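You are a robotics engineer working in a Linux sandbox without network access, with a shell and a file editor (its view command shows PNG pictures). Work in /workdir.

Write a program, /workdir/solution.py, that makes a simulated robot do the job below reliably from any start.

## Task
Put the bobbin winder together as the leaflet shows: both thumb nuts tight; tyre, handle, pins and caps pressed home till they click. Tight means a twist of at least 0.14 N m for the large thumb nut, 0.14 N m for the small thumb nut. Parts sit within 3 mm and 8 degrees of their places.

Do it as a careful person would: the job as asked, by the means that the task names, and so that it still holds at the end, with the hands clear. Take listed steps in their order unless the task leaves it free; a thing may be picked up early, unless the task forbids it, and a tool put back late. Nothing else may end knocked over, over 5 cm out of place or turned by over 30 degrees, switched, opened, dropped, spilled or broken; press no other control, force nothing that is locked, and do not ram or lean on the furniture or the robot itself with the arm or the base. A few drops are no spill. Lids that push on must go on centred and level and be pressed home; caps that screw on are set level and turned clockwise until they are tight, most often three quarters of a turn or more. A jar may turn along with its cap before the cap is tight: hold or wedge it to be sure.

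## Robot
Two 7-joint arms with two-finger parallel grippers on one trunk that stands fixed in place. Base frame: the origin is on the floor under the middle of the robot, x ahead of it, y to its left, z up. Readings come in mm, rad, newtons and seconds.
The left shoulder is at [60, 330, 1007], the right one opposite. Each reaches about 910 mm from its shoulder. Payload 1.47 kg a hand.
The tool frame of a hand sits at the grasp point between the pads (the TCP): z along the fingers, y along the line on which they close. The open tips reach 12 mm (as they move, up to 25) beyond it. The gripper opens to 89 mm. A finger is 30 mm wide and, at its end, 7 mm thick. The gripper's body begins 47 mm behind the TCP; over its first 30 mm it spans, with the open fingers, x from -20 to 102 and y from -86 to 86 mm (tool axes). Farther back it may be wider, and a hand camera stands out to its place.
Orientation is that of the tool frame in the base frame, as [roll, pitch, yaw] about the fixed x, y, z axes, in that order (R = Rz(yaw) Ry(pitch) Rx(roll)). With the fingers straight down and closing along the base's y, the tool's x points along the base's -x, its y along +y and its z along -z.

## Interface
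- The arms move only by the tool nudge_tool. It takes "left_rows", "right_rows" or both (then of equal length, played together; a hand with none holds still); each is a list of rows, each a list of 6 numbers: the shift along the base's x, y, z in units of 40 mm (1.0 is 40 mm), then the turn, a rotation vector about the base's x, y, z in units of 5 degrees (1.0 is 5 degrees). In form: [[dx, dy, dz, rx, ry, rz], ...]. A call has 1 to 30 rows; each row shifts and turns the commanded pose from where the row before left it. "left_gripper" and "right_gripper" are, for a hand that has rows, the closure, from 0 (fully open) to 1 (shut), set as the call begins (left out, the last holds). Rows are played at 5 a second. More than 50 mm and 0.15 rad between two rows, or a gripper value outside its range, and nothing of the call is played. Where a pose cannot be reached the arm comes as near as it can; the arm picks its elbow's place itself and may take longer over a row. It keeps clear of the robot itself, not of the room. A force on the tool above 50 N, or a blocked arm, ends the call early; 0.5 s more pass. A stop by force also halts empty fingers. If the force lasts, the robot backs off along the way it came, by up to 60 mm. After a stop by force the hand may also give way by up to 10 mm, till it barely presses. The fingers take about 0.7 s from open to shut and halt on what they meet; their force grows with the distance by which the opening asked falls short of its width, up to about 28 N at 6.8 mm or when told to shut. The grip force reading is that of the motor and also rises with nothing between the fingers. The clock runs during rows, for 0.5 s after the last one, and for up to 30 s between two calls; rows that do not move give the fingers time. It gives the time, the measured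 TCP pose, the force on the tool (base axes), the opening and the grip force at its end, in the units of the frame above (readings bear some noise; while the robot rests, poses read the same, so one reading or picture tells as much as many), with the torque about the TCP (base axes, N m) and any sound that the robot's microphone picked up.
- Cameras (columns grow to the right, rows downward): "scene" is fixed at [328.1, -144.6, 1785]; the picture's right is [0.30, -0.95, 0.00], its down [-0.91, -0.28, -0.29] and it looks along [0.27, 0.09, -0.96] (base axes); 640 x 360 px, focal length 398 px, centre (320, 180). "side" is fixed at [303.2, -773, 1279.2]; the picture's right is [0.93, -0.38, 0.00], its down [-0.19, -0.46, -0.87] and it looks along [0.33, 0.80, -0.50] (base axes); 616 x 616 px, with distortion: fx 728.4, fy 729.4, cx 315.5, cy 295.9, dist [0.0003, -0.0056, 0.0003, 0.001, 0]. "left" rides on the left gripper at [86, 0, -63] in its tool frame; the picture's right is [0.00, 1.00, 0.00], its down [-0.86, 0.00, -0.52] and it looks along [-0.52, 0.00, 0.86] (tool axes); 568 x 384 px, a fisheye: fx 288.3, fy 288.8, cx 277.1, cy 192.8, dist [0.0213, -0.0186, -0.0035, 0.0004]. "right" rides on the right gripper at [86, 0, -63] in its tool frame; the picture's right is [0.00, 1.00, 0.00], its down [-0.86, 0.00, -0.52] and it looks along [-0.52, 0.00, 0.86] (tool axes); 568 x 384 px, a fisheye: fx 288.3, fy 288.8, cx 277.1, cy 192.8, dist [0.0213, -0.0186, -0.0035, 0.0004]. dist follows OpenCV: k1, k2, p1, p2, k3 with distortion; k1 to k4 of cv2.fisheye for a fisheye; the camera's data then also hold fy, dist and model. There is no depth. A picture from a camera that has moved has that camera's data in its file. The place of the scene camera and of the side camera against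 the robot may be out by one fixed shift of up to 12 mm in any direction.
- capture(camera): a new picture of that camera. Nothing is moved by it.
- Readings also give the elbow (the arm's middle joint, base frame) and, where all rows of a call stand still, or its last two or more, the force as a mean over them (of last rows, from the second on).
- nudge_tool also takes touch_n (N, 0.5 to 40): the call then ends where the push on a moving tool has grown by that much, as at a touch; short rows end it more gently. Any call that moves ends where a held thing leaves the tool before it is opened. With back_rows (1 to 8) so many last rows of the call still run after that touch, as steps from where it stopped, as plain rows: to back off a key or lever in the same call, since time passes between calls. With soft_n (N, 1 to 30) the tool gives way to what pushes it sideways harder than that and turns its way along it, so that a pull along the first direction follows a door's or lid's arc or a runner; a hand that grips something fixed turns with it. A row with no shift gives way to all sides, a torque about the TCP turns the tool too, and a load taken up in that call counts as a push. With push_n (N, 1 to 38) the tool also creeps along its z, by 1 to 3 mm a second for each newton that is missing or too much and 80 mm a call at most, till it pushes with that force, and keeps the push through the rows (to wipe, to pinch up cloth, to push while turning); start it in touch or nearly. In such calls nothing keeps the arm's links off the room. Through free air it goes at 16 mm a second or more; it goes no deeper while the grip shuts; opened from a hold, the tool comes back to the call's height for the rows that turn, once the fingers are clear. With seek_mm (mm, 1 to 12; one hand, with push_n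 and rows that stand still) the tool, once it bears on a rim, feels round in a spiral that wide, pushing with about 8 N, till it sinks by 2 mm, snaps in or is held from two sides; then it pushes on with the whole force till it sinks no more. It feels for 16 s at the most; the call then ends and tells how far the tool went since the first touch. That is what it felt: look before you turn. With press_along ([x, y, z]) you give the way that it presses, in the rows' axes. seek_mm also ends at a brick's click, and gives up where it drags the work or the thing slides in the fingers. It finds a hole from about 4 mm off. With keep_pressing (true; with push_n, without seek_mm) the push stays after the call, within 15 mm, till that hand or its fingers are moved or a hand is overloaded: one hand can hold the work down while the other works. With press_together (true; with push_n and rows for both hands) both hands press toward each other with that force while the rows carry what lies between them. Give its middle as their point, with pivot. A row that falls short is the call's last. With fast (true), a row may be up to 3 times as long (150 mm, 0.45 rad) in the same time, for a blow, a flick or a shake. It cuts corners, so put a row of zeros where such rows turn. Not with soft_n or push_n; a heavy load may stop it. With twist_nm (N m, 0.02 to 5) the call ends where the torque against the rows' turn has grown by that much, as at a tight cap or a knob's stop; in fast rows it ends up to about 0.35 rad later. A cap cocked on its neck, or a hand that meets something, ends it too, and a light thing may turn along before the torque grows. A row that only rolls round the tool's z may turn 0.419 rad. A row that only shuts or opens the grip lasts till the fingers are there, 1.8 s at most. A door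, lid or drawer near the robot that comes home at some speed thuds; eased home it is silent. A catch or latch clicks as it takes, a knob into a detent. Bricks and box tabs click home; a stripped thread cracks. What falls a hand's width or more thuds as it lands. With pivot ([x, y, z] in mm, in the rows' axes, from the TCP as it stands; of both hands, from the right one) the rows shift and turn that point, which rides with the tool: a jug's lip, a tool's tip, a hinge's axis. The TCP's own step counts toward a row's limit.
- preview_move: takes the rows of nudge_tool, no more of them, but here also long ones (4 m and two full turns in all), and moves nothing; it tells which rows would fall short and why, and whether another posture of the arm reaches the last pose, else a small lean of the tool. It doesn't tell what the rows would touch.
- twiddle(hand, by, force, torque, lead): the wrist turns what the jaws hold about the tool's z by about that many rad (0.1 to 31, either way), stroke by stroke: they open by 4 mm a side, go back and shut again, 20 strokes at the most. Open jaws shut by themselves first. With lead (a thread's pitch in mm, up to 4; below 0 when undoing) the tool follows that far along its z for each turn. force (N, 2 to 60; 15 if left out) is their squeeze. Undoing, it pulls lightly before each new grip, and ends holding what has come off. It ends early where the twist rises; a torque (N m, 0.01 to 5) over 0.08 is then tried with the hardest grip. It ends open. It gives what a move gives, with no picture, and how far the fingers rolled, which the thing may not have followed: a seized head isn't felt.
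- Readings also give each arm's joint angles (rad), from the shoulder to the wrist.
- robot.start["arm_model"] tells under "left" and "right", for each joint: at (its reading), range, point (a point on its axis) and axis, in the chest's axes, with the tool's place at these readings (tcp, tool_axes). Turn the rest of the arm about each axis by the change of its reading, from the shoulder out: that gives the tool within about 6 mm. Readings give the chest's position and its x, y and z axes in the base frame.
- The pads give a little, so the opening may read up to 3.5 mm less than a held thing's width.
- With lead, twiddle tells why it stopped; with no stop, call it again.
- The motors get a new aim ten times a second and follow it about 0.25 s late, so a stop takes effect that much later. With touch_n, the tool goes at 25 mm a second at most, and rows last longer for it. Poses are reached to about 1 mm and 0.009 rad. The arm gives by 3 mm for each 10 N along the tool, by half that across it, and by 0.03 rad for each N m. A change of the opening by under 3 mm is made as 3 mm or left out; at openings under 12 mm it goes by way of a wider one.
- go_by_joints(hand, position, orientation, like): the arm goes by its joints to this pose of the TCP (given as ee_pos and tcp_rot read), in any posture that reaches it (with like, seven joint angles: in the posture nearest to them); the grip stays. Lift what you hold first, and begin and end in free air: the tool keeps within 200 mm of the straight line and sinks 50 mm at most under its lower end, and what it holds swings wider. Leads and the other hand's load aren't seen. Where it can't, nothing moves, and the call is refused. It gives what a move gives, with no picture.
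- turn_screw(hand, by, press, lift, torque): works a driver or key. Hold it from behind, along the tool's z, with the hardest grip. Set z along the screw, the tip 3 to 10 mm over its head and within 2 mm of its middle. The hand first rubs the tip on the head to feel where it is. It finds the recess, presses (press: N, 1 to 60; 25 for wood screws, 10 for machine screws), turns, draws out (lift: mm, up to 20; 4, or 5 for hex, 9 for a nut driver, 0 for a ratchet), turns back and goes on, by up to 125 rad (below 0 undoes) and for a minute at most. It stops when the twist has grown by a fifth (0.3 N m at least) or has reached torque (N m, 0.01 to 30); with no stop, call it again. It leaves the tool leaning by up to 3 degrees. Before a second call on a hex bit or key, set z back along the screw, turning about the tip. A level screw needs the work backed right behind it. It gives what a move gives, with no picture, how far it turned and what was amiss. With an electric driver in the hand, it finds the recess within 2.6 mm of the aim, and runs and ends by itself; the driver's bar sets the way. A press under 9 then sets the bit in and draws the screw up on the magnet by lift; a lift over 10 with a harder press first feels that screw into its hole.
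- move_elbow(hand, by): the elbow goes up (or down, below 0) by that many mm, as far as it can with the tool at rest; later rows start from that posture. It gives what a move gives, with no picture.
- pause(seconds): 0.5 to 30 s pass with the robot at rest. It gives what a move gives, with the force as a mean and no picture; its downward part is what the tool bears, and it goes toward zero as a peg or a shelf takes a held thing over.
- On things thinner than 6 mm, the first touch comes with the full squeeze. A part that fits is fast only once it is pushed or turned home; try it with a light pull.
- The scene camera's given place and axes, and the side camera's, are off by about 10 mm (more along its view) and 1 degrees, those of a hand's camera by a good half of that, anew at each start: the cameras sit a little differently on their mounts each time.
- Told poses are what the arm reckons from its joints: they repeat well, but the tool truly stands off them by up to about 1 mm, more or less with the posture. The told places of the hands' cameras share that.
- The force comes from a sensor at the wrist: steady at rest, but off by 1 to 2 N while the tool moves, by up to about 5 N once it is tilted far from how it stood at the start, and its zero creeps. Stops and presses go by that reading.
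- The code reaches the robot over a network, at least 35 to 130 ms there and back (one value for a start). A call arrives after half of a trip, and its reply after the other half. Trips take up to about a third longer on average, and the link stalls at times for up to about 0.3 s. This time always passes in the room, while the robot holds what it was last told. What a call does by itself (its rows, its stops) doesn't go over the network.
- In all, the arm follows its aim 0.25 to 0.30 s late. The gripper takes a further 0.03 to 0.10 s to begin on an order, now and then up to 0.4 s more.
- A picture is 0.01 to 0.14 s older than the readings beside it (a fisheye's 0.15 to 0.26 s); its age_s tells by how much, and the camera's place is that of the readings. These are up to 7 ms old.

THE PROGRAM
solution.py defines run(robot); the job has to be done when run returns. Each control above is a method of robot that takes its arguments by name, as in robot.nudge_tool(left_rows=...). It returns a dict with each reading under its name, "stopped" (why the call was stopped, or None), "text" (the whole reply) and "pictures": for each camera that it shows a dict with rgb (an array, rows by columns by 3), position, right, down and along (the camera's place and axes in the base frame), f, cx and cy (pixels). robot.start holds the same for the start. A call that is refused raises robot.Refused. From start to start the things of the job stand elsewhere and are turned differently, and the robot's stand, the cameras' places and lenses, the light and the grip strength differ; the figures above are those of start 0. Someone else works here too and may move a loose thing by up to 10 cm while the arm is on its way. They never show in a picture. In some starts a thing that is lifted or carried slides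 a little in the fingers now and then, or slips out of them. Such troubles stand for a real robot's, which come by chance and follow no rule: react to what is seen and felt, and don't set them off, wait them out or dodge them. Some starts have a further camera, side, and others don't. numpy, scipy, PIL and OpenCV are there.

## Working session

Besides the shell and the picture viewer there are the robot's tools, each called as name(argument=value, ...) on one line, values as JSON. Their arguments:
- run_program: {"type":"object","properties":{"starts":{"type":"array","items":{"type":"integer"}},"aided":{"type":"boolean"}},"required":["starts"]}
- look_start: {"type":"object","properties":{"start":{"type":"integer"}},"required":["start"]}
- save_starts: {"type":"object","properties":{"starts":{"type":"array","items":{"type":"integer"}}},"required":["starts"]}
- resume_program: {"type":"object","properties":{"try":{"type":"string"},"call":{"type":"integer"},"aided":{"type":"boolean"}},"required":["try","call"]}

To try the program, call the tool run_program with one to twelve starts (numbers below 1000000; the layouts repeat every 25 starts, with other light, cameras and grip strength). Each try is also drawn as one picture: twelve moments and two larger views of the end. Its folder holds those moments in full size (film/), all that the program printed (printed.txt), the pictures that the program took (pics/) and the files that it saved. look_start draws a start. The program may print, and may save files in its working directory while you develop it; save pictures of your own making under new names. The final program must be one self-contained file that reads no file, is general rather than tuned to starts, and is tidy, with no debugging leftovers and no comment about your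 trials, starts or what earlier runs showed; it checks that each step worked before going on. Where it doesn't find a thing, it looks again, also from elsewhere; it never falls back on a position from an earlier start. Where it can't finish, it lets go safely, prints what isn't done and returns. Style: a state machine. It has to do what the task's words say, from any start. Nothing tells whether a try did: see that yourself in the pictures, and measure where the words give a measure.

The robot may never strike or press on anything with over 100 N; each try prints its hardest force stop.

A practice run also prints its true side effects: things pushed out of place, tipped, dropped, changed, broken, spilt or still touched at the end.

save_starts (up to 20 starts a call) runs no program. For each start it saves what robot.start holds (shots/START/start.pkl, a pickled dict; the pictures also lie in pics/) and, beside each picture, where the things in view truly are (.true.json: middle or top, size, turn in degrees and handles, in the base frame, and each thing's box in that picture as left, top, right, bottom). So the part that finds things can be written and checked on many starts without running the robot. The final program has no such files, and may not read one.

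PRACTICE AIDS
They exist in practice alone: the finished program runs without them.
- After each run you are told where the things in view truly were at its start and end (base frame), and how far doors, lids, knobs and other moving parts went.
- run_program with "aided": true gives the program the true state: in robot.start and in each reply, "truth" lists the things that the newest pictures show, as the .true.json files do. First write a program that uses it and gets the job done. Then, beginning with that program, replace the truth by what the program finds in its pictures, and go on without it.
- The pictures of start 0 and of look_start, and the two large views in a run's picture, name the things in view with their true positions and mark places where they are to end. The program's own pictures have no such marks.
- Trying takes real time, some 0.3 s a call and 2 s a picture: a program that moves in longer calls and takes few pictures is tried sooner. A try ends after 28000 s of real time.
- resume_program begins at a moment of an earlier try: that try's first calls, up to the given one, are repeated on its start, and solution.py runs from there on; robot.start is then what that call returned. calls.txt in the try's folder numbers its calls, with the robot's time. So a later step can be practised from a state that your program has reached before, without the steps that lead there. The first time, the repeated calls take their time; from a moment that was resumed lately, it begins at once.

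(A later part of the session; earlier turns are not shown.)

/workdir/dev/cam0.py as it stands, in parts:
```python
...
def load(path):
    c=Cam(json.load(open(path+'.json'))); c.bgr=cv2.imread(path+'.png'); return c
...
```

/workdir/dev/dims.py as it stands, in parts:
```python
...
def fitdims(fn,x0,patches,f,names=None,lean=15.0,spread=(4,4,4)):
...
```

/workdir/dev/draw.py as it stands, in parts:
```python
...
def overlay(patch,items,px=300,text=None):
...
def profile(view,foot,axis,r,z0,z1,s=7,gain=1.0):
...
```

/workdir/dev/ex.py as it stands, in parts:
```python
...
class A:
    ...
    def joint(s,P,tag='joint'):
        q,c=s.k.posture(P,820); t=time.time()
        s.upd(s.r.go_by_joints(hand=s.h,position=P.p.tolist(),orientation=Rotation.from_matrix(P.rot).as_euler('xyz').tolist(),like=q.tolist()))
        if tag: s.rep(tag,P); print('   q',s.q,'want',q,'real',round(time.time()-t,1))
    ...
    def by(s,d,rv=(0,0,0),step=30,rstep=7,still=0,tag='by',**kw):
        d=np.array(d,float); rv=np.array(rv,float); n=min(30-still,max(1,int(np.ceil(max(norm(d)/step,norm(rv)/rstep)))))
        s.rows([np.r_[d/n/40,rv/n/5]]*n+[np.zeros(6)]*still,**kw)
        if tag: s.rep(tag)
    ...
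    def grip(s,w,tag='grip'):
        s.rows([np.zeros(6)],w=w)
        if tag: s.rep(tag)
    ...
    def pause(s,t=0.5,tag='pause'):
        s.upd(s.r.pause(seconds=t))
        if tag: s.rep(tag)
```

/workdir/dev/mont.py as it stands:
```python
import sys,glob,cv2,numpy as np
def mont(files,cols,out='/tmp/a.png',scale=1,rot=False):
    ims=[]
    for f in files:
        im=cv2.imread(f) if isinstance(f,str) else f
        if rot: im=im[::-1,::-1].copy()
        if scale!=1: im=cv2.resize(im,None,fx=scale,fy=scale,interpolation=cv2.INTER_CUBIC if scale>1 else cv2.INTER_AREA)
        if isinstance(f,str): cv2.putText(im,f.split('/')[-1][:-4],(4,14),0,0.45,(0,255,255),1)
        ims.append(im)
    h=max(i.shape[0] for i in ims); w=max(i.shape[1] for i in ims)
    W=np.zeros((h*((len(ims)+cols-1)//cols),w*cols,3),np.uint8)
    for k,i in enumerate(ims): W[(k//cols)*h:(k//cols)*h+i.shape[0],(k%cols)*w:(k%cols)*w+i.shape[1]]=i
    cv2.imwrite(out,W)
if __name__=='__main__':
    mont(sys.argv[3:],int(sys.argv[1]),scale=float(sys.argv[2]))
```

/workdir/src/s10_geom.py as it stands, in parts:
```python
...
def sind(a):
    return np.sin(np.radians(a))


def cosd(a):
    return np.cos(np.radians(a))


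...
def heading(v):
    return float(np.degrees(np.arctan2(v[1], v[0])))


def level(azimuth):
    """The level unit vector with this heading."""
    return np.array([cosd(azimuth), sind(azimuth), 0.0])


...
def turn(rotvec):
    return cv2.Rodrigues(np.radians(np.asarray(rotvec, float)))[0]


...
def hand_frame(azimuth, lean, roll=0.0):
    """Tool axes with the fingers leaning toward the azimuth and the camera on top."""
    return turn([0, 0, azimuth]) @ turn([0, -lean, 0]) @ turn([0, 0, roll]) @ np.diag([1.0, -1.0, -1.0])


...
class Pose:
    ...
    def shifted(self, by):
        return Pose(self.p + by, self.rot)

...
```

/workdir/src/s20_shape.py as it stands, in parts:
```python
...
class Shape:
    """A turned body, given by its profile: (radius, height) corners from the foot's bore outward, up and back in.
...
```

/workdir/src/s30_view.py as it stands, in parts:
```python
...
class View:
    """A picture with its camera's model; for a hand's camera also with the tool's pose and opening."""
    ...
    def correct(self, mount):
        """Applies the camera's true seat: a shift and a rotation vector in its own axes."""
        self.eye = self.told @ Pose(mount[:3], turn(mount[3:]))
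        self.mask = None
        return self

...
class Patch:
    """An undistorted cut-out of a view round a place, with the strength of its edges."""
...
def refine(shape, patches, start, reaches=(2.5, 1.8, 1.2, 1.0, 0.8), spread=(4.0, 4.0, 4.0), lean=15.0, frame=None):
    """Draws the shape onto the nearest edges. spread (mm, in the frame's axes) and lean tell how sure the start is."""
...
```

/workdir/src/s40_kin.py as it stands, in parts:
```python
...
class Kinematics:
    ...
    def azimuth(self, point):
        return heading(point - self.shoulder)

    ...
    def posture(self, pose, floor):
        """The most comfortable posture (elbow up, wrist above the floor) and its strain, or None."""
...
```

View /tmp/a.png

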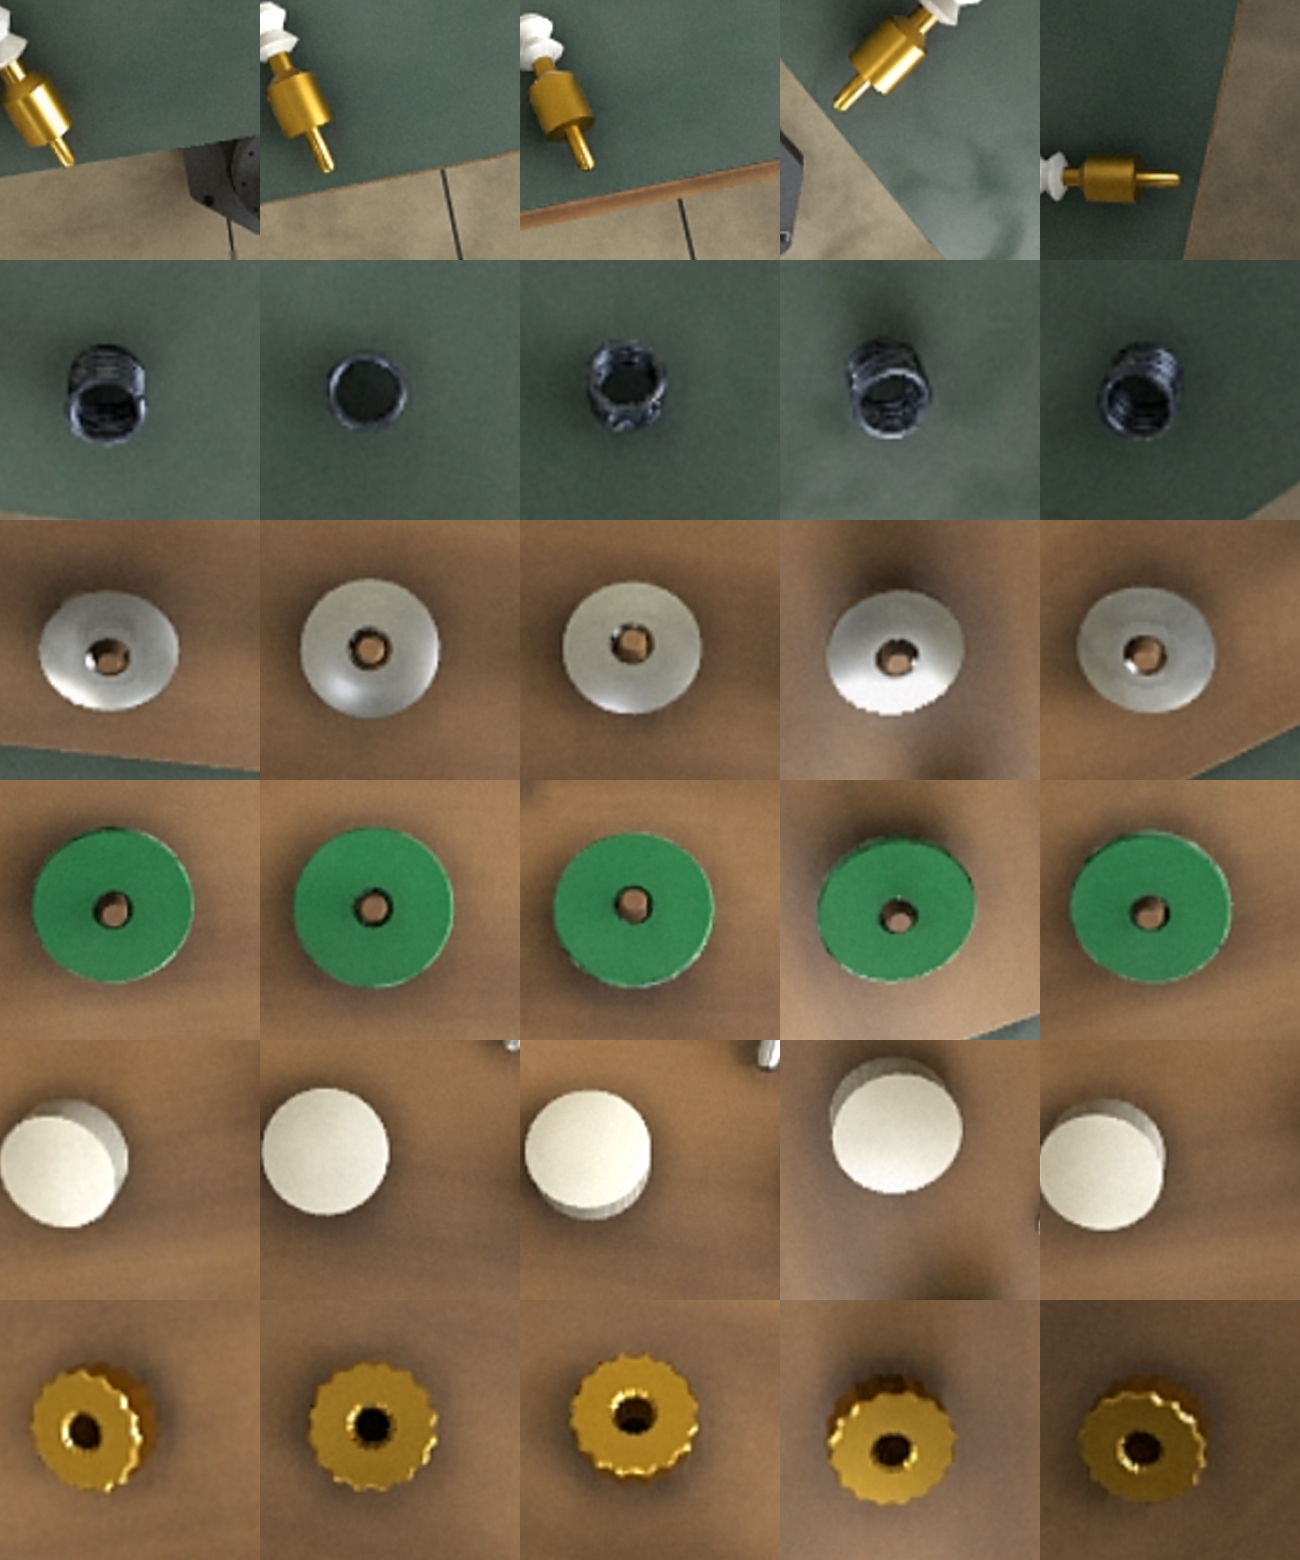

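View /tmp/b.png

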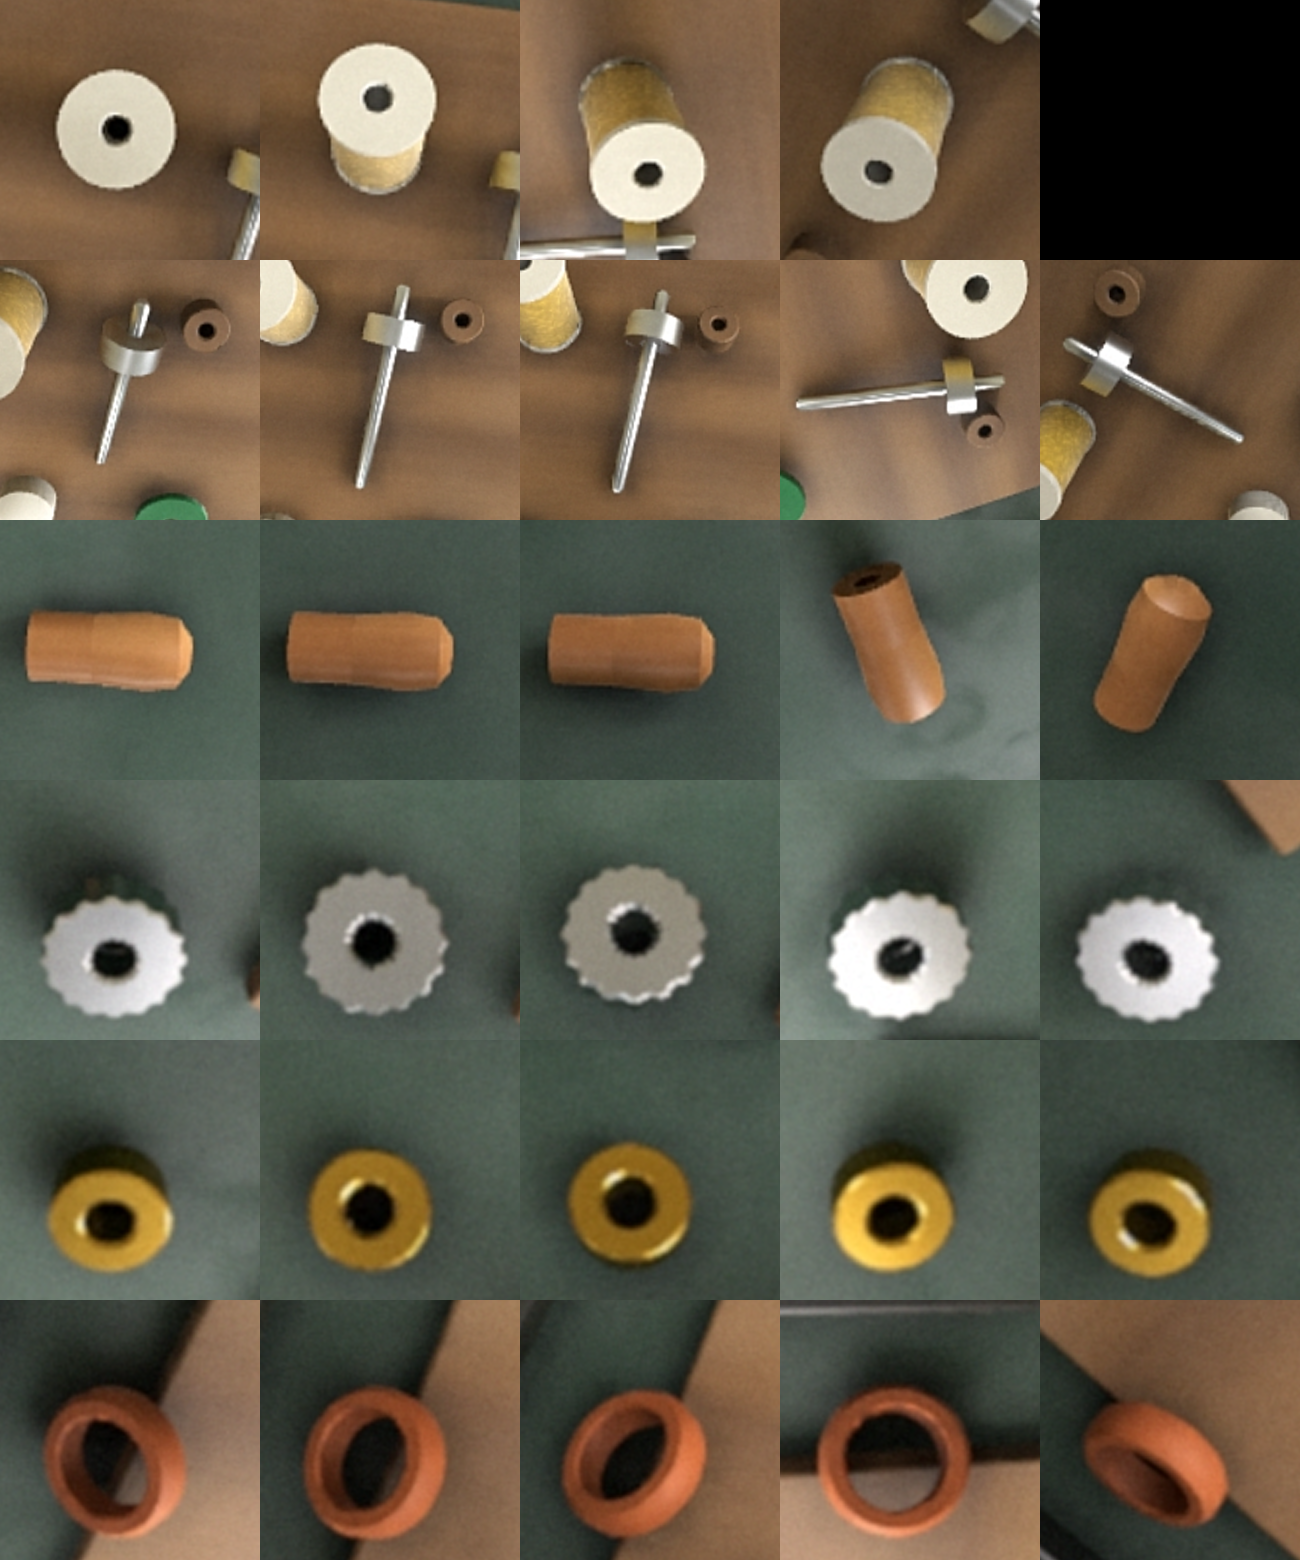

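View /tmp/c.png

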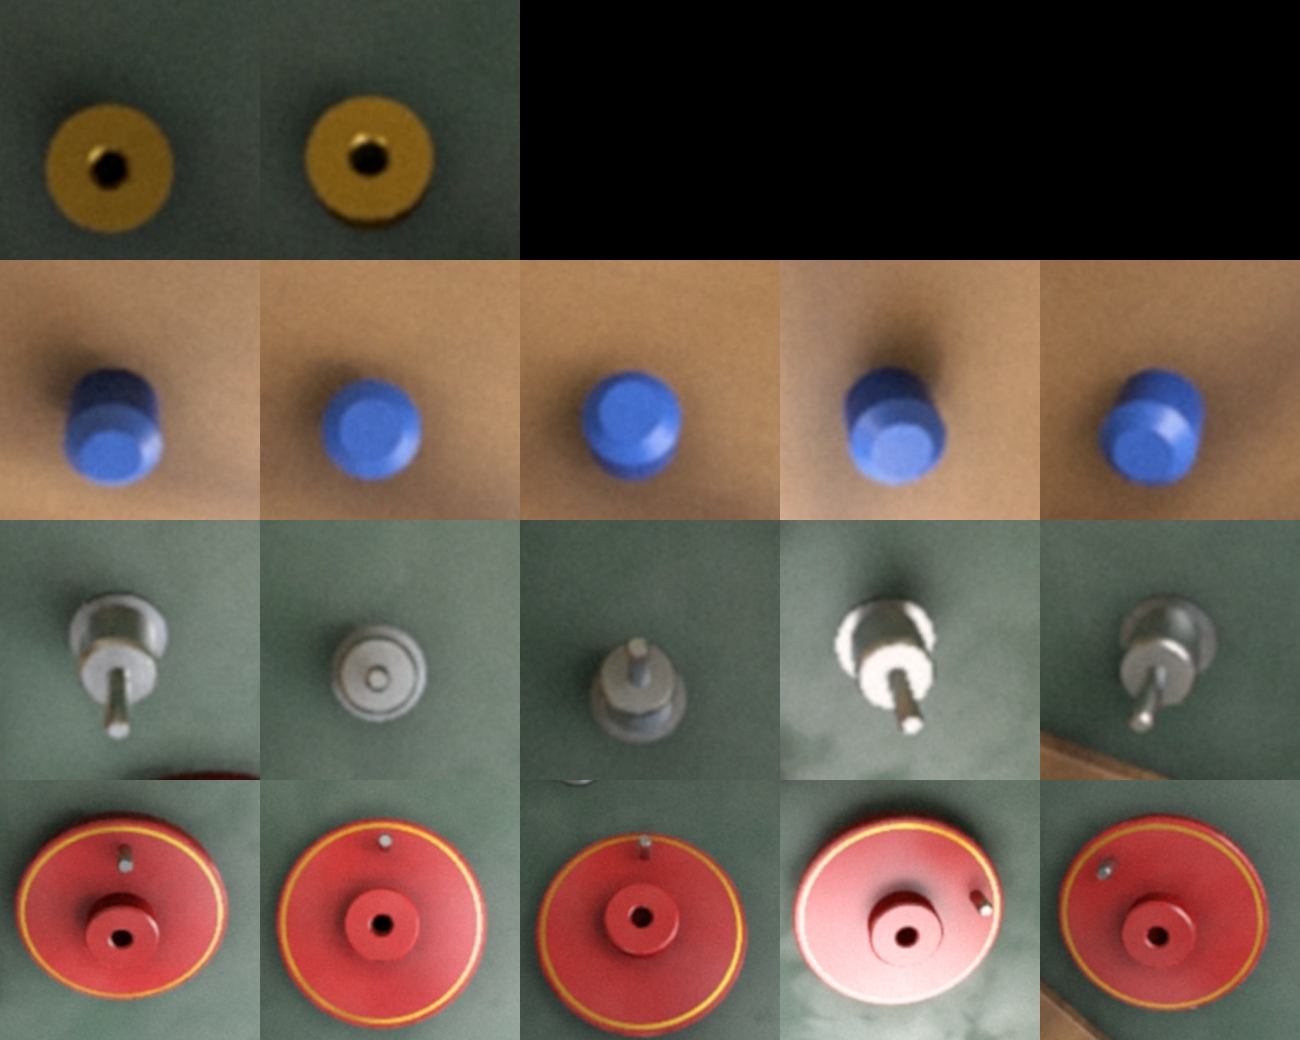

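```bash
cd /workdir && cat > dev/sides.py <<'EOF'
import sys; sys.path.insert(0,'/workdir/dev')
from ex import *
from s35_base import *
def run(robot):
    arms={h:A(robot,h) for h in ('left','right')}; sg={'left':1,'right':-1}
    park=lambda h:Pose(np.array([400,sg[h]*480,1020.]),hand_frame(sg[h]*20,0))
    for h in arms: arms[h].joint(park(h),tag=None); arms[h].grip(88,tag=None)
    L=pickle.load(open('/workdir/runs/007_start4/log.pkl','rb'))
    def view(a):
        a.pause(tag=None); o=robot.capture(camera=a.h)
        return View(o['pictures'][a.h],a.P,a.w).correct(L[a.h]['mount'])
    def aim(P,R,d,off=0):
        v=turn([0,off,0])@np.array([-.517,0,.856])
        return Pose(P-R@v*d-R@np.array([86,0,-63.]),R)
    things={t['name']+str(i):np.array(t['centre']) for i,t in enumerate(robot.start['truth'])}
    things['scap']=np.array([677,265,756.])
    b=L['left']['base']
    for n,p in dict(wpost=(0,-60,25),spost=(0,0,14),tpost=(-32,58,22),gsock=(40,40,6),ssock=(30,92,6)).items(): things[n]=b.out(np.array(p,float))
    log=[]
    for h,a in arms.items():
        for n,p in things.items():
            if (p[1]>-10)!=(h=='left'): continue
            done=[]
            az0=a.k.azimuth(p)
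            for az in sorted(range(-130,131,10),key=abs):
                if any(abs(az-d)<70 for d in done): continue
                R=hand_frame(az0+az,32,180); P=aim(p,R,135,-4)
                P.p[2]=max(P.p[2],812 if abs(p[1]+10)>200 else 835)
                blk=P.out(np.array([[111,0,-92],[0,86,-60],[0,-86,-60],[-59,0,-122],[0,0,20],[0,0,-200.]]))
                if (blk[:,0]>830+(blk[:,2]-740)*0.45).any() or a.k.posture(P,830)[0] is None: continue
                up=P.shifted(UP*70)
                if a.k.posture(up,830)[0] is None: continue
                try:
                    a.joint(up,tag=None); a.joint(P,tag=None)
                except robot.Refused as e: print('refused',n,str(e)[:80]); continue
                log.append((n,p,view(a))); done.append(az); a.by((0,0,70),tag=None)
            for az,lean in ((0,31),(0,55)):
                P=aim(p,hand_frame(az0,lean),150); P.p[2]=max(P.p[2],850)
                if a.k.posture(P,830)[0] is None: continue
                a.joint(P,tag=None); log.append((n,p,view(a)))
            a.by((0,0,40),tag=None)
        a.joint(park(h),tag=None)
    for e in log: e[2].mask=None
    pickle.dump(log,open('log.pkl','wb')); print(len(log))
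EOF
cp dev/sides.py solution.py
```

```text
(no output)
```

run_program(starts=[4], aided=true)

```text
start 4: the program ran to its end; ended at 640 s after 470 calls; force stops 0; side effects: none; picture: runs/008_start4/film.png
truly, at the start (base frame, mm): brass spacer middle [698.0, -404.0, 753.0], turned -134.0 degrees; brass spacer middle [525.0, -239.0, 745.0], turned 9.0 degrees; bobbin spindle middle [564.0, -132.0, 761.0], turned -35.0 degrees; brass bobbin middle [584.0, -469.0, 746.0], turned -96.0 degrees; drive wheel middle [803.0, -390.0, 761.0], turned 39.0 degrees; tension disc middle [602.0, 180.0, 758.0], turned -90.0 degrees; tension disc middle [602.0, 240.0, 758.0], turned -90.0 degrees; tension spring middle [532.0, 229.0, 746.0], turned 179.0 degrees; felt pad middle [677.0, 195.0, 758.0], turned -90.0 degrees; cotton spool middle [772.0, 265.0, 769.0], turned -90.0 degrees; rubber tyre middle [559.0, -389.0, 749.0], turned 59.0 degrees; bobbin cap middle [672.0, -260.0, 755.0], turned -90.0 degrees; large thumb nut middle [619.0, -261.0, 755.0], turned 143.0 degrees; crank handle middle [697.0, -202.0, 757.0], turned 128.0 degrees; small thumb nut middle [722.0, 190.0, 754.0], turned -62.0 degrees; spool pin middle [624.0, 457.0, 748.0], turned 9.0 degrees
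truly, at the end (base frame, mm): brass spacer middle [698.0, -404.0, 753.0], turned -134.0 degrees; brass spacer middle [525.0, -239.0, 745.0], turned 9.0 degrees; bobbin spindle middle [564.0, -132.0, 761.0], turned -35.0 degrees; brass bobbin middle [584.0, -469.0, 746.0], turned -96.0 degrees; drive wheel middle [803.0, -390.0, 761.0], turned 39.0 degrees; tension disc middle [602.0, 180.0, 758.0], turned -90.0 degrees; tension disc middle [602.0, 240.0, 758.0], turned -90.0 degrees; tension spring middle [532.0, 229.0, 746.0], turned 179.0 degrees; felt pad middle [677.0, 195.0, 758.0], turned -90.0 degrees; cotton spool middle [772.0, 265.0, 769.0], turned -90.0 degrees; rubber tyre middle [559.0, -389.0, 749.0], turned 59.0 degrees; bobbin cap middle [672.0, -260.0, 755.0], turned -90.0 degrees; large thumb nut middle [619.0, -261.0, 755.0], turned 143.0 degrees; crank handle middle [697.0, -202.0, 757.0], turned 128.0 degrees; small thumb nut middle [722.0, 190.0, 754.0], turned -62.0 degrees; spool pin middle [624.0, 457.0, 748.0], turned 9.0 degrees
106
```

```bash
cd /workdir/dev && cat > prof.py <<'EOF'
from draw import *
log=pickle.load(open('/workdir/runs/008_start4/log.pkl','rb'))
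names=list(dict.fromkeys(e[0] for e in log))
H={'brass spacer':10,'bobbin spindle':43,'brass bobbin':12,'drive wheel':26,'tension disc':5,'tension spring':12,'felt pad':4,'cotton spool':43,'bobbin cap':15,'large thumb nut':14,'small thumb nut':13,'scap':16,'wpost':50,'spost':28,'tpost':44,'gsock':12,'ssock':12}
def show(sel,out,s=7,cols=5):
    ims=[]
    for n,r,z0,z1 in sel:
        es=[e for e in log if e[0].startswith(n)]; es=[e for e in es if e[0]==es[0][0]]
        h=H.get(n,0)
        row=[profile(e[2],e[1]-UP*h/2,UP,r,z0,z1,s) for e in es][:cols]
        ims.append(np.hstack(row))
    W=max(i.shape[1] for i in ims); cv2.imwrite(out,np.vstack([np.pad(i,((0,2),(0,W-i.shape[1]),(0,0))) for i in ims]))
if __name__=='__main__':
    print([(n,sum(e[0]==n for e in log)) for n in names])
    show([('large thumb nut',19,-10,24),('small thumb nut',19,-10,24),('brass bobbin',19,-10,22),('tension disc',19,-16,14),('felt pad',19,-18,14),('bobbin cap',19,-8,22)],'/tmp/a.png')
    show([('bobbin spindle',19,-8,48),('scap',19,-10,26),('cotton spool',19,-10,54),('tension spring',19,-6,20),('brass spacer',19,-8,18)],'/tmp/b.png')
    show([('wpost',15,-5,54),('spost',15,-5,34),('tpost',15,-8,50),('gsock',15,-8,20),('ssock',15,-8,20)],'/tmp/c.png')
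EOF
python prof.py
```

```text
[('tension disc5', 5), ('tension disc6', 5), ('tension spring7', 5), ('felt pad8', 5), ('cotton spool9', 5), ('small thumb nut14', 5), ('spool pin15', 5), ('scap', 5), ('spost', 3), ('tpost', 5), ('gsock', 3), ('ssock', 5), ('brass spacer0', 5), ('brass spacer1', 5), ('bobbin spindle2', 5), ('brass bobbin3', 5), ('drive wheel4', 5), ('rubber tyre10', 5), ('bobbin cap11', 5), ('large thumb nut12', 5), ('crank handle13', 5), ('wpost', 5)]
```

View /tmp/a.png

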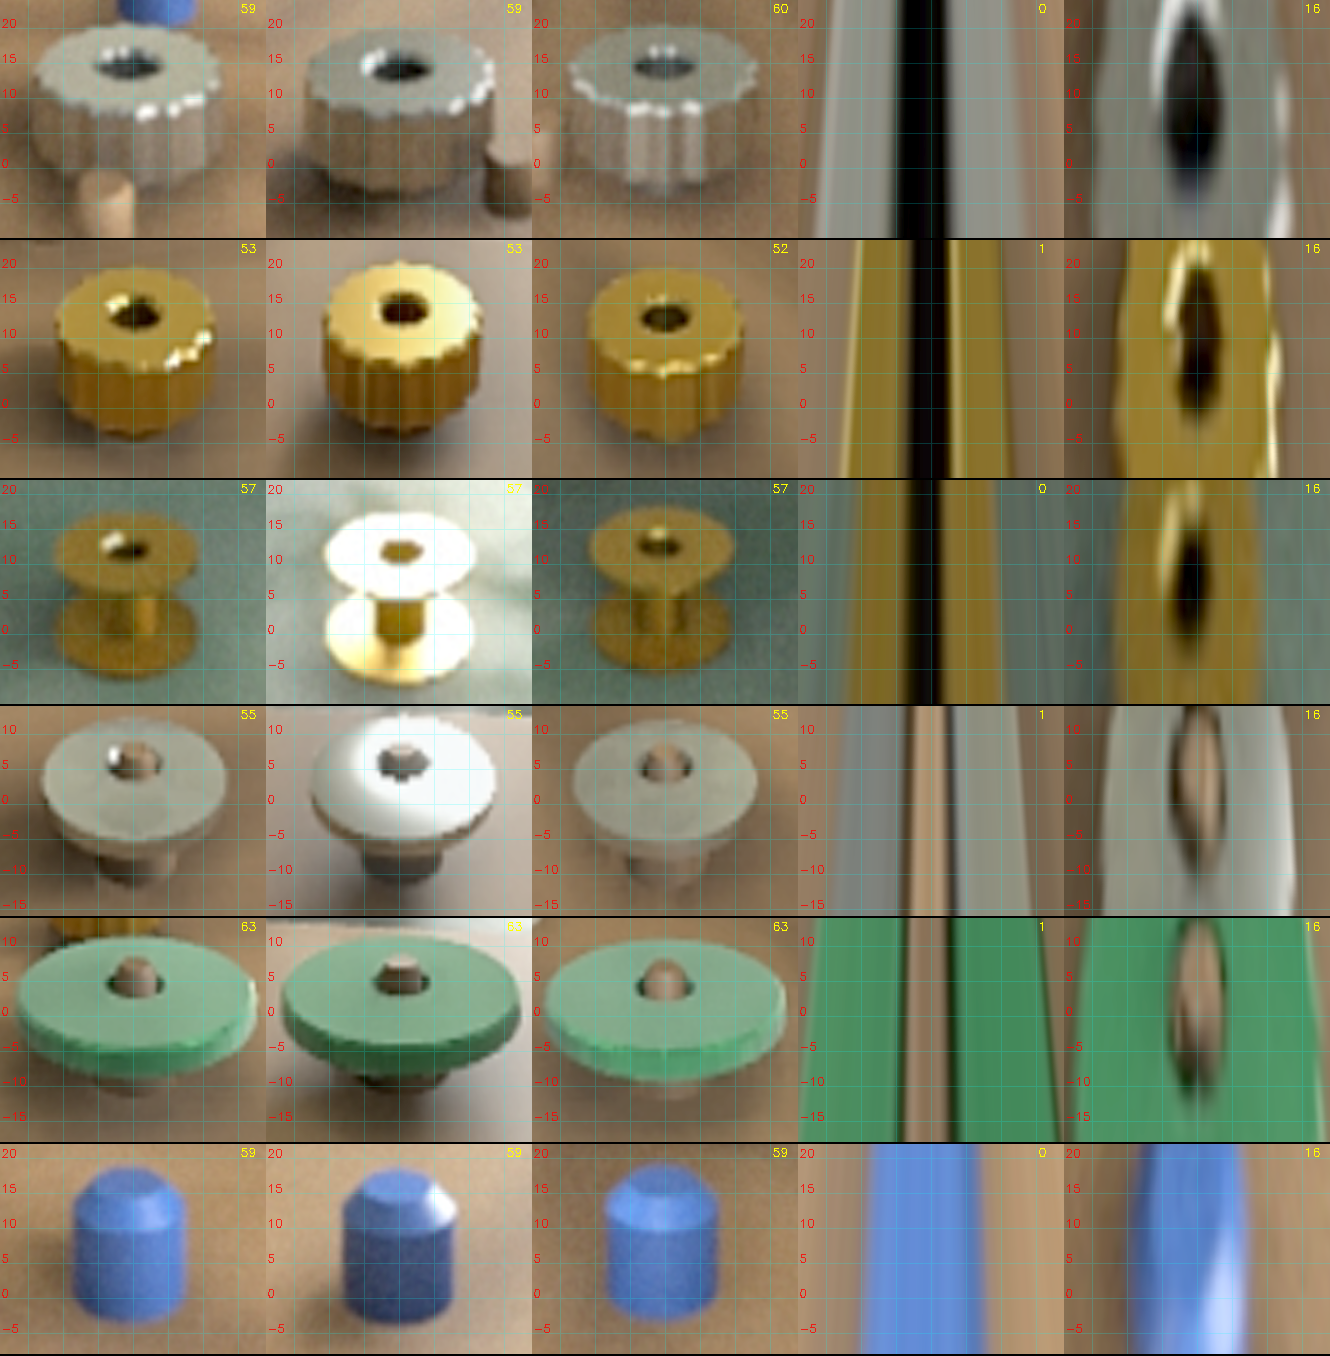

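View /tmp/b.png

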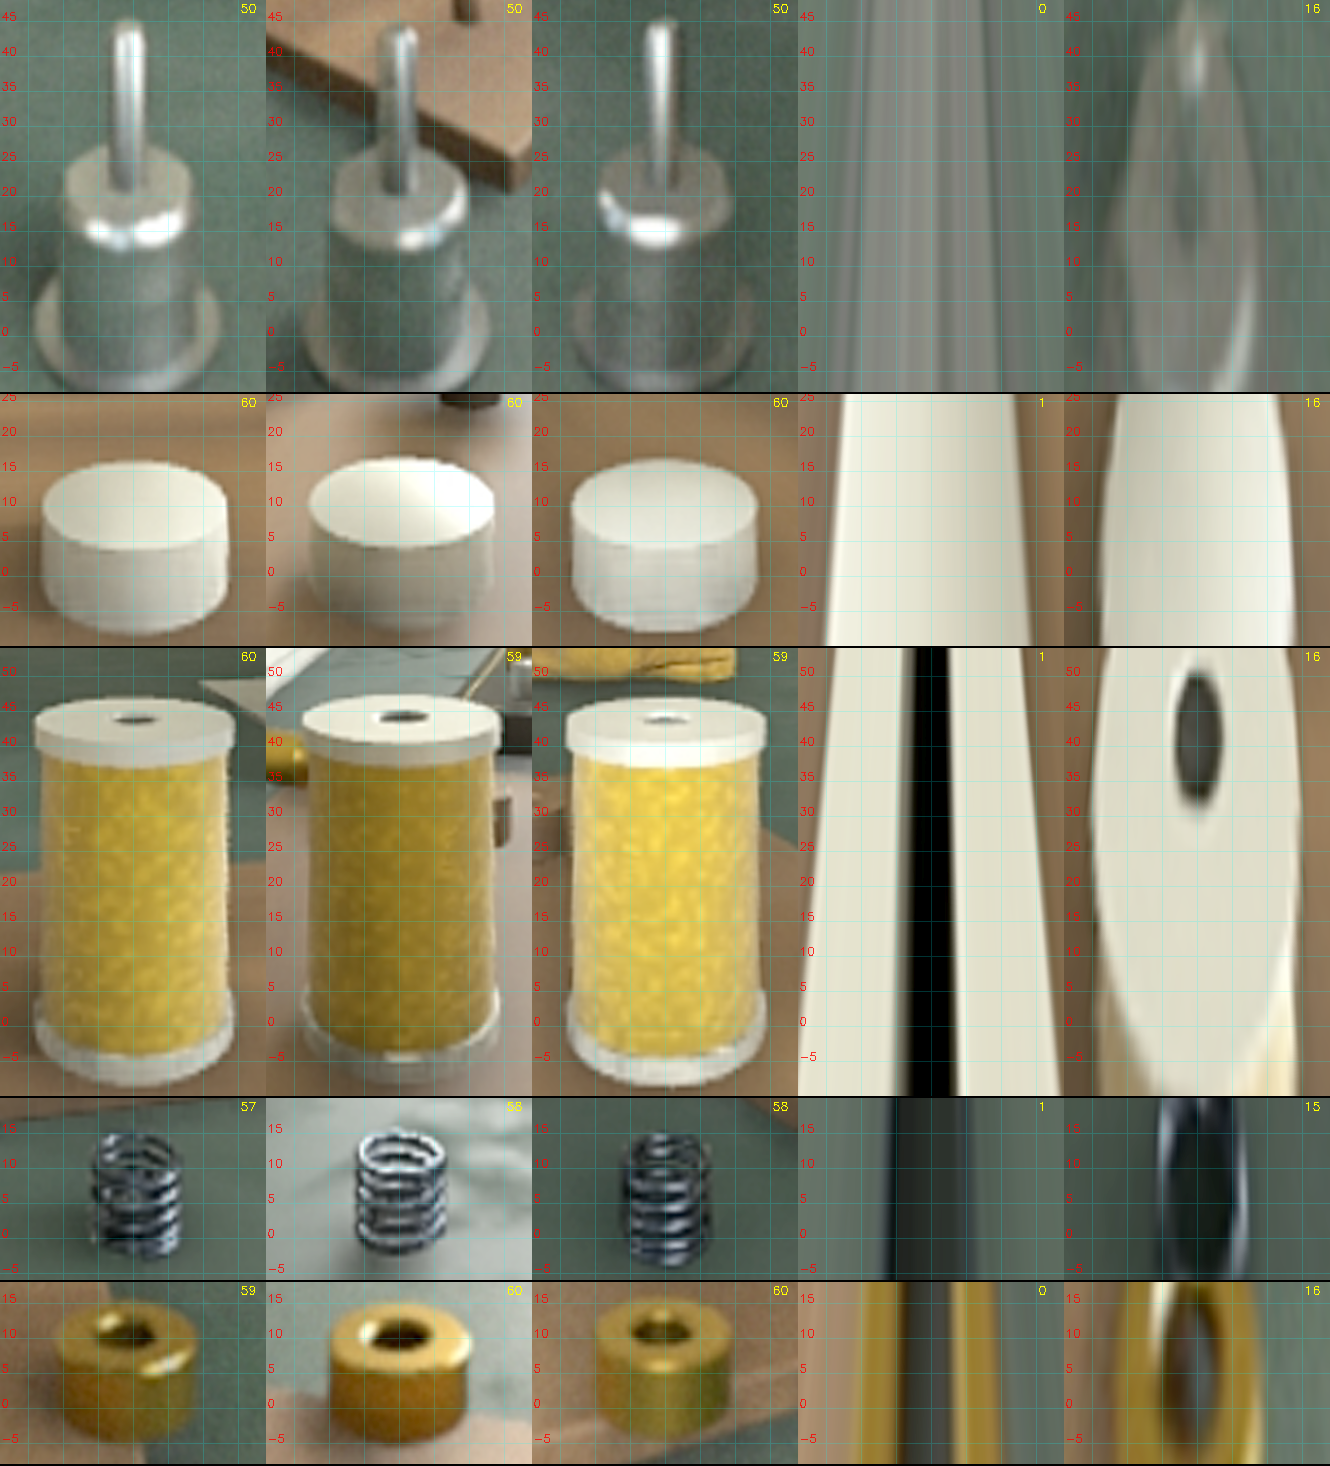

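View /tmp/c.png

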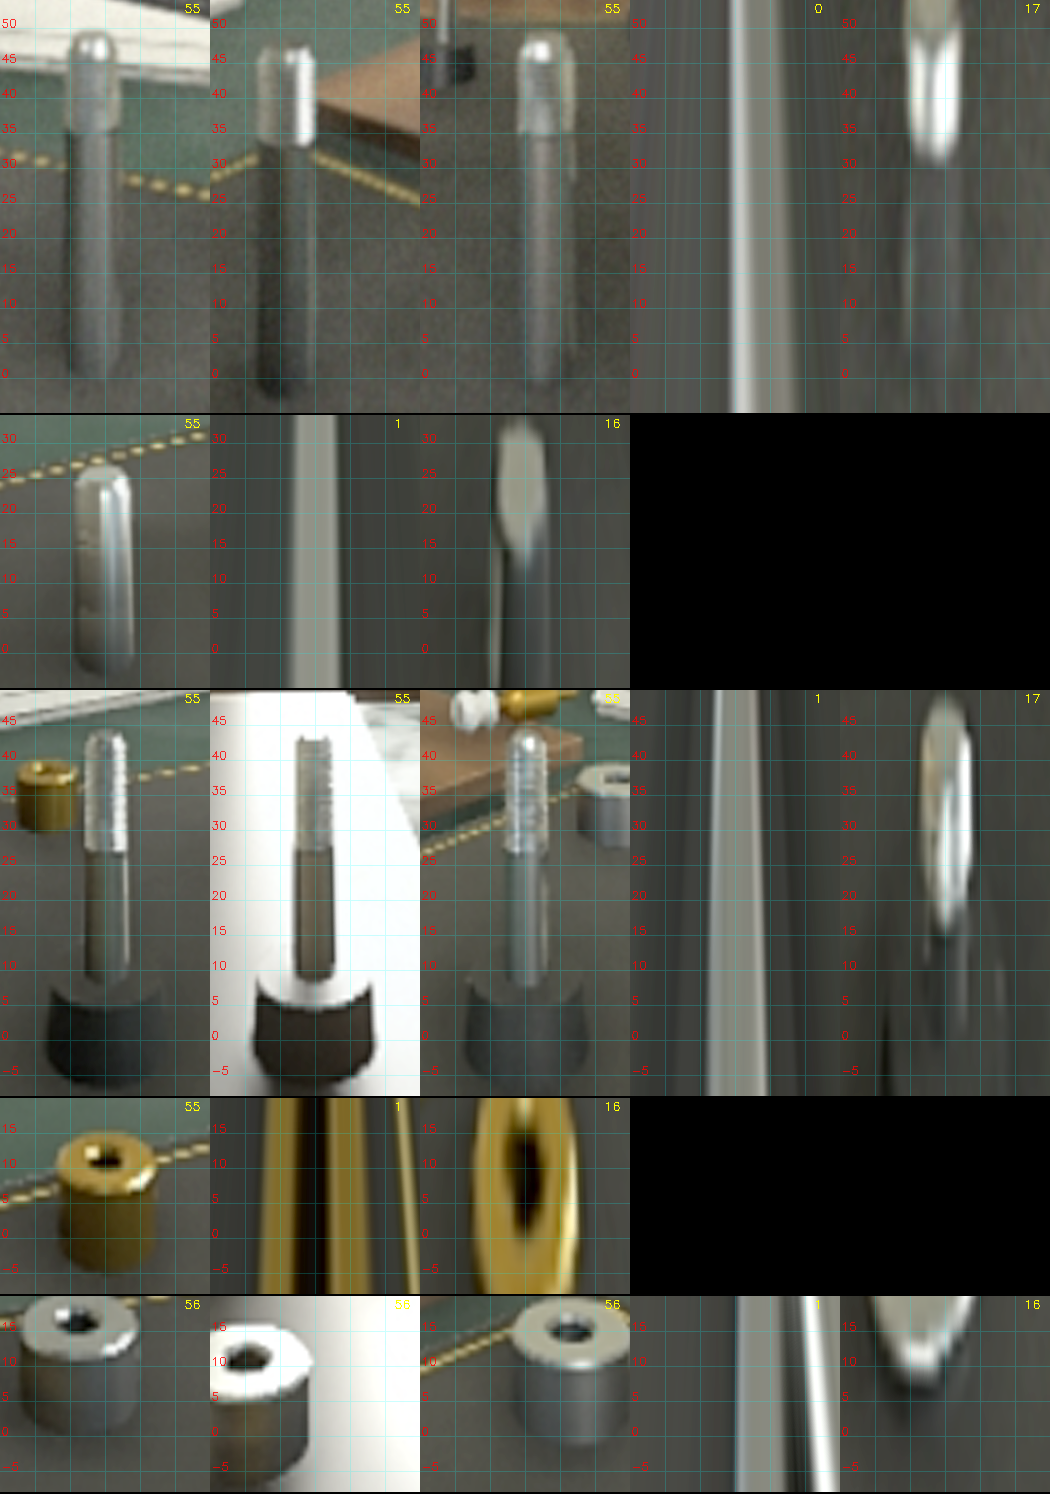

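```bash
cd /workdir/dev && cat > dims2.py <<'EOF'
from dims import *
log=pickle.load(open('/workdir/runs/008_start4/log.pkl','rb'))
M={
'brass spacer':(lambda r,b,c,d:[(b+d,0),(r-c,0),(r,c),(r,10-c),(r-c,10),(b+d,10),(b,10-d),(b,d)],[10,4.3,0.8,0.8]),
'large thumb nut':(lambda r,b,d,z,c:[(b,0),(c,0),(c,z),(r,z),(r,14),(b+d,14),(b,14-d)],[12.7,4,0.8,3,9]),
'small thumb nut':(lambda r,b,d,z,c:[(b,0),(c,0),(c,z),(r,z),(r,13),(b+d,13),(b,13-d)],[10.7,3,0.8,3,8]),
'brass bobbin':(lambda r,b,c,t:[(b,0),(r,0),(r,t),(c,t),(c,12-t),(r,12-t),(r,12),(b,12)],[10,2.9,3.8,1.0]),
'tension disc':(lambda r,b,t,c:[(b,0),(r,0),(r,t),(c,5),(b,5)],[13,3.5,2.5,6]),
'felt pad':(lambda r,b,h:[(b,0),(r,0),(r,h),(b,h)],[17,3.8,4]),
'bobbin cap':(lambda r,z,c,h:[(0,0),(r,0),(r,z),(c,h),(0,h)],[8,12,5,15]),
'bobbin spindle':(lambda f,t,r,h,c,p,H:[(0,0),(f,0),(f,t),(r,t),(r,h-c),(r-c,h),(p,h),(p,H),(0,H)],[13,2,9.7,21,1.2,2.5,43]),
'scap':(lambda r,h:[(0,0),(r,0),(r,h),(0,h)],[13,10]),
'cotton spool':(lambda r,t,c,b,h:[(b,0),(r,0),(r,t),(c,t),(c,h-t),(r,h-t),(r,h),(b,h)],[14,3,13,3.5,43]),
'tension spring':(lambda r,b,h:[(b,0),(r,0),(r,h),(b,h)],[6.3,5,12]),
'drive wheel':(lambda r,t,c,h,b:[(b,0),(r,0),(r,t),(c,t),(c,h),(b,h)],[45,11,15,23,4.3]),
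'rubber tyre':(lambda r,b,c,z:[(b,0),(c,0),(r,z),(r,9-z),(c,9),(b,9)],[15,10,13.5,2.5]),
'crank handle':(lambda r,z,R,Z,c,Z2,t:[(0,0),(r,0),(r,z),(R,Z),(c,Z2),(t,36),(0,36)],[8,14,9,27,8,33,4.5]),
'spool pin':(lambda s,z,R,Z,p:[(0,0),(s,0),(s,z),(R,z),(R,Z),(p,Z),(p,79),(0,79)],[3,11,11,21,3]),
}
import json
T={t['name']:t for t in json.load(open('/workdir/shots/4/pics/000_scene.true.json'))['things']}
ims=[]
for n,(fn,x0) in M.items():
    if len(sys.argv)>1 and n not in sys.argv[1:]: continue
    es=[e for e in log if e[0].startswith(n)]; es=[e for e in es if e[0]==es[0][0]]
    c=es[0][1].astype(float).copy(); s=Shape(fn(*x0))
    if n=='scap': c[2]=753
    ps=[Patch(e[2],c,s.size+8) for e in es]
    t=T.get(n,dict(tilt=0)); ax=UP
    if t['tilt']>5:
        best=max((refine(s,ps,Fit(c,level(a)*sind(t['tilt'])+UP*cosd(t['tilt'])),(4,3,2,1.5,1)) for a in range(0,360,15)),key=lambda f:f.match); ax=best.axis; c=best.centre
    x,s,f=fitdims(fn,x0,ps,Fit(c,ax),lean=15 if t['tilt']>5 else 1)
    print(n,x,f.centre,f.centre-es[0][1],f.axis,round(f.match,2),t.get('yaw'),t['tilt'],heading(f.axis))
    ims+=[overlay(p,[(s,f)],200) for p in ps[:4]]
mont(ims,8)
EOF
python dims2.py
```

```text
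brass spacer [10.    4.38  0.8  -0.3 ] [ 697.76 -403.08  754.27] [-0.24  0.92  1.27] [-0.02 -0.    1.  ] 0.54 9.0 0 -163.73502647025026
large thumb nut [13.07  3.3   0.33  4.6   5.65] [ 618.29 -260.51  755.78] [-0.71  0.49  0.78] [-0.02 -0.01  1.  ] 0.49 143.0 0 -165.6580821232955
small thumb nut [10.7   3.05 -0.65  3.35  6.83] [721.59 189.86 755.29] [-0.41 -0.14  1.29] [0.03 0.04 1.  ] 0.56 -62.0 0 54.07357111468785
brass bobbin [10.   -0.3   2.75  0.55] [ 583.8  -467.9   746.72] [-0.2   1.1   0.72] [ 0.   -0.01  1.  ] 0.6 -96.0 0 -81.49688134606608
tension disc [13.25  2.2   1.88  6.  ] [601.68 179.86 760.63] [-0.32 -0.14  2.63] [0. 0. 1.] 0.67 -90.0 0 77.97496697709158
felt pad [16.43  4.17  3.62] [676.49 195.18 758.84] [-0.51  0.18  0.84] [-0.01  0.    1.  ] 0.67 -90.0 0 177.90997132312947
bobbin cap [ 8.   11.62  5.   15.  ] [ 671.49 -259.46  756.74] [-0.51  0.54  1.74] [0.   0.01 1.  ] 0.67 -90.0 0 74.30965022203696
bobbin spindle [13.18  2.2  10.07 21.7   1.57  1.55 43.45] [ 563.78 -131.48  762.19] [-0.22  0.52  1.19] [ 0. -0.  1.] 0.39 -35.0 0 -48.87048546718469
scap [13.18 10.57] [676.55 264.86 753.81] [-0.45 -0.14 -2.19] [-0.  0.  1.] 0.8 None 0 103.01966342185551
cotton spool [14.12  3.3  13.12  2.88 43.25] [771.75 264.71 770.14] [-0.25 -0.29  1.14] [-0.  0.  1.] 0.69 -90.0 0 158.51768264863796
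tension spring [ 5.55  5.   11.55] [532.26 228.16 745.76] [ 0.26 -0.84 -0.24] [-0.03 -0.    1.  ] 0.45 179.0 0 -175.97792270126342
drive wheel [45.   10.62 14.75 23.    3.95] [ 802.81 -389.17  761.69] [-0.19  0.83  0.69] [-0.01 -0.    1.  ] 0.51 39.0 0 -152.87007625250374
rubber tyre [15.   10.1  14.12  1.8 ] [ 558.58 -388.59  750.26] [-0.42  0.41  1.26] [-0.39  0.01  0.92] 0.62 59.0 24 178.5462129358826
crank handle [ 8.   13.95  9.   26.8   7.5  34.12  4.  ] [ 695.76 -200.83  757.65] [-1.24  1.17  0.65] [ 0.58 -0.81  0.05] 0.49 128.0 88 -54.190693470015475
spool pin [ 2.92 10.62 10.68 21.2   2.33] [623.96 455.07 749.38] [-0.04 -1.93  1.38] [ 0.58 -0.81 -0.12] 0.6 9.0 98 -54.56449886994471/workdir/src/s20_shape.py:24: RuntimeWarning: invalid value encountered in divide
  self.normal = np.c_[side[:, 1], -side[:, 0]] / self.length[:, None]
```

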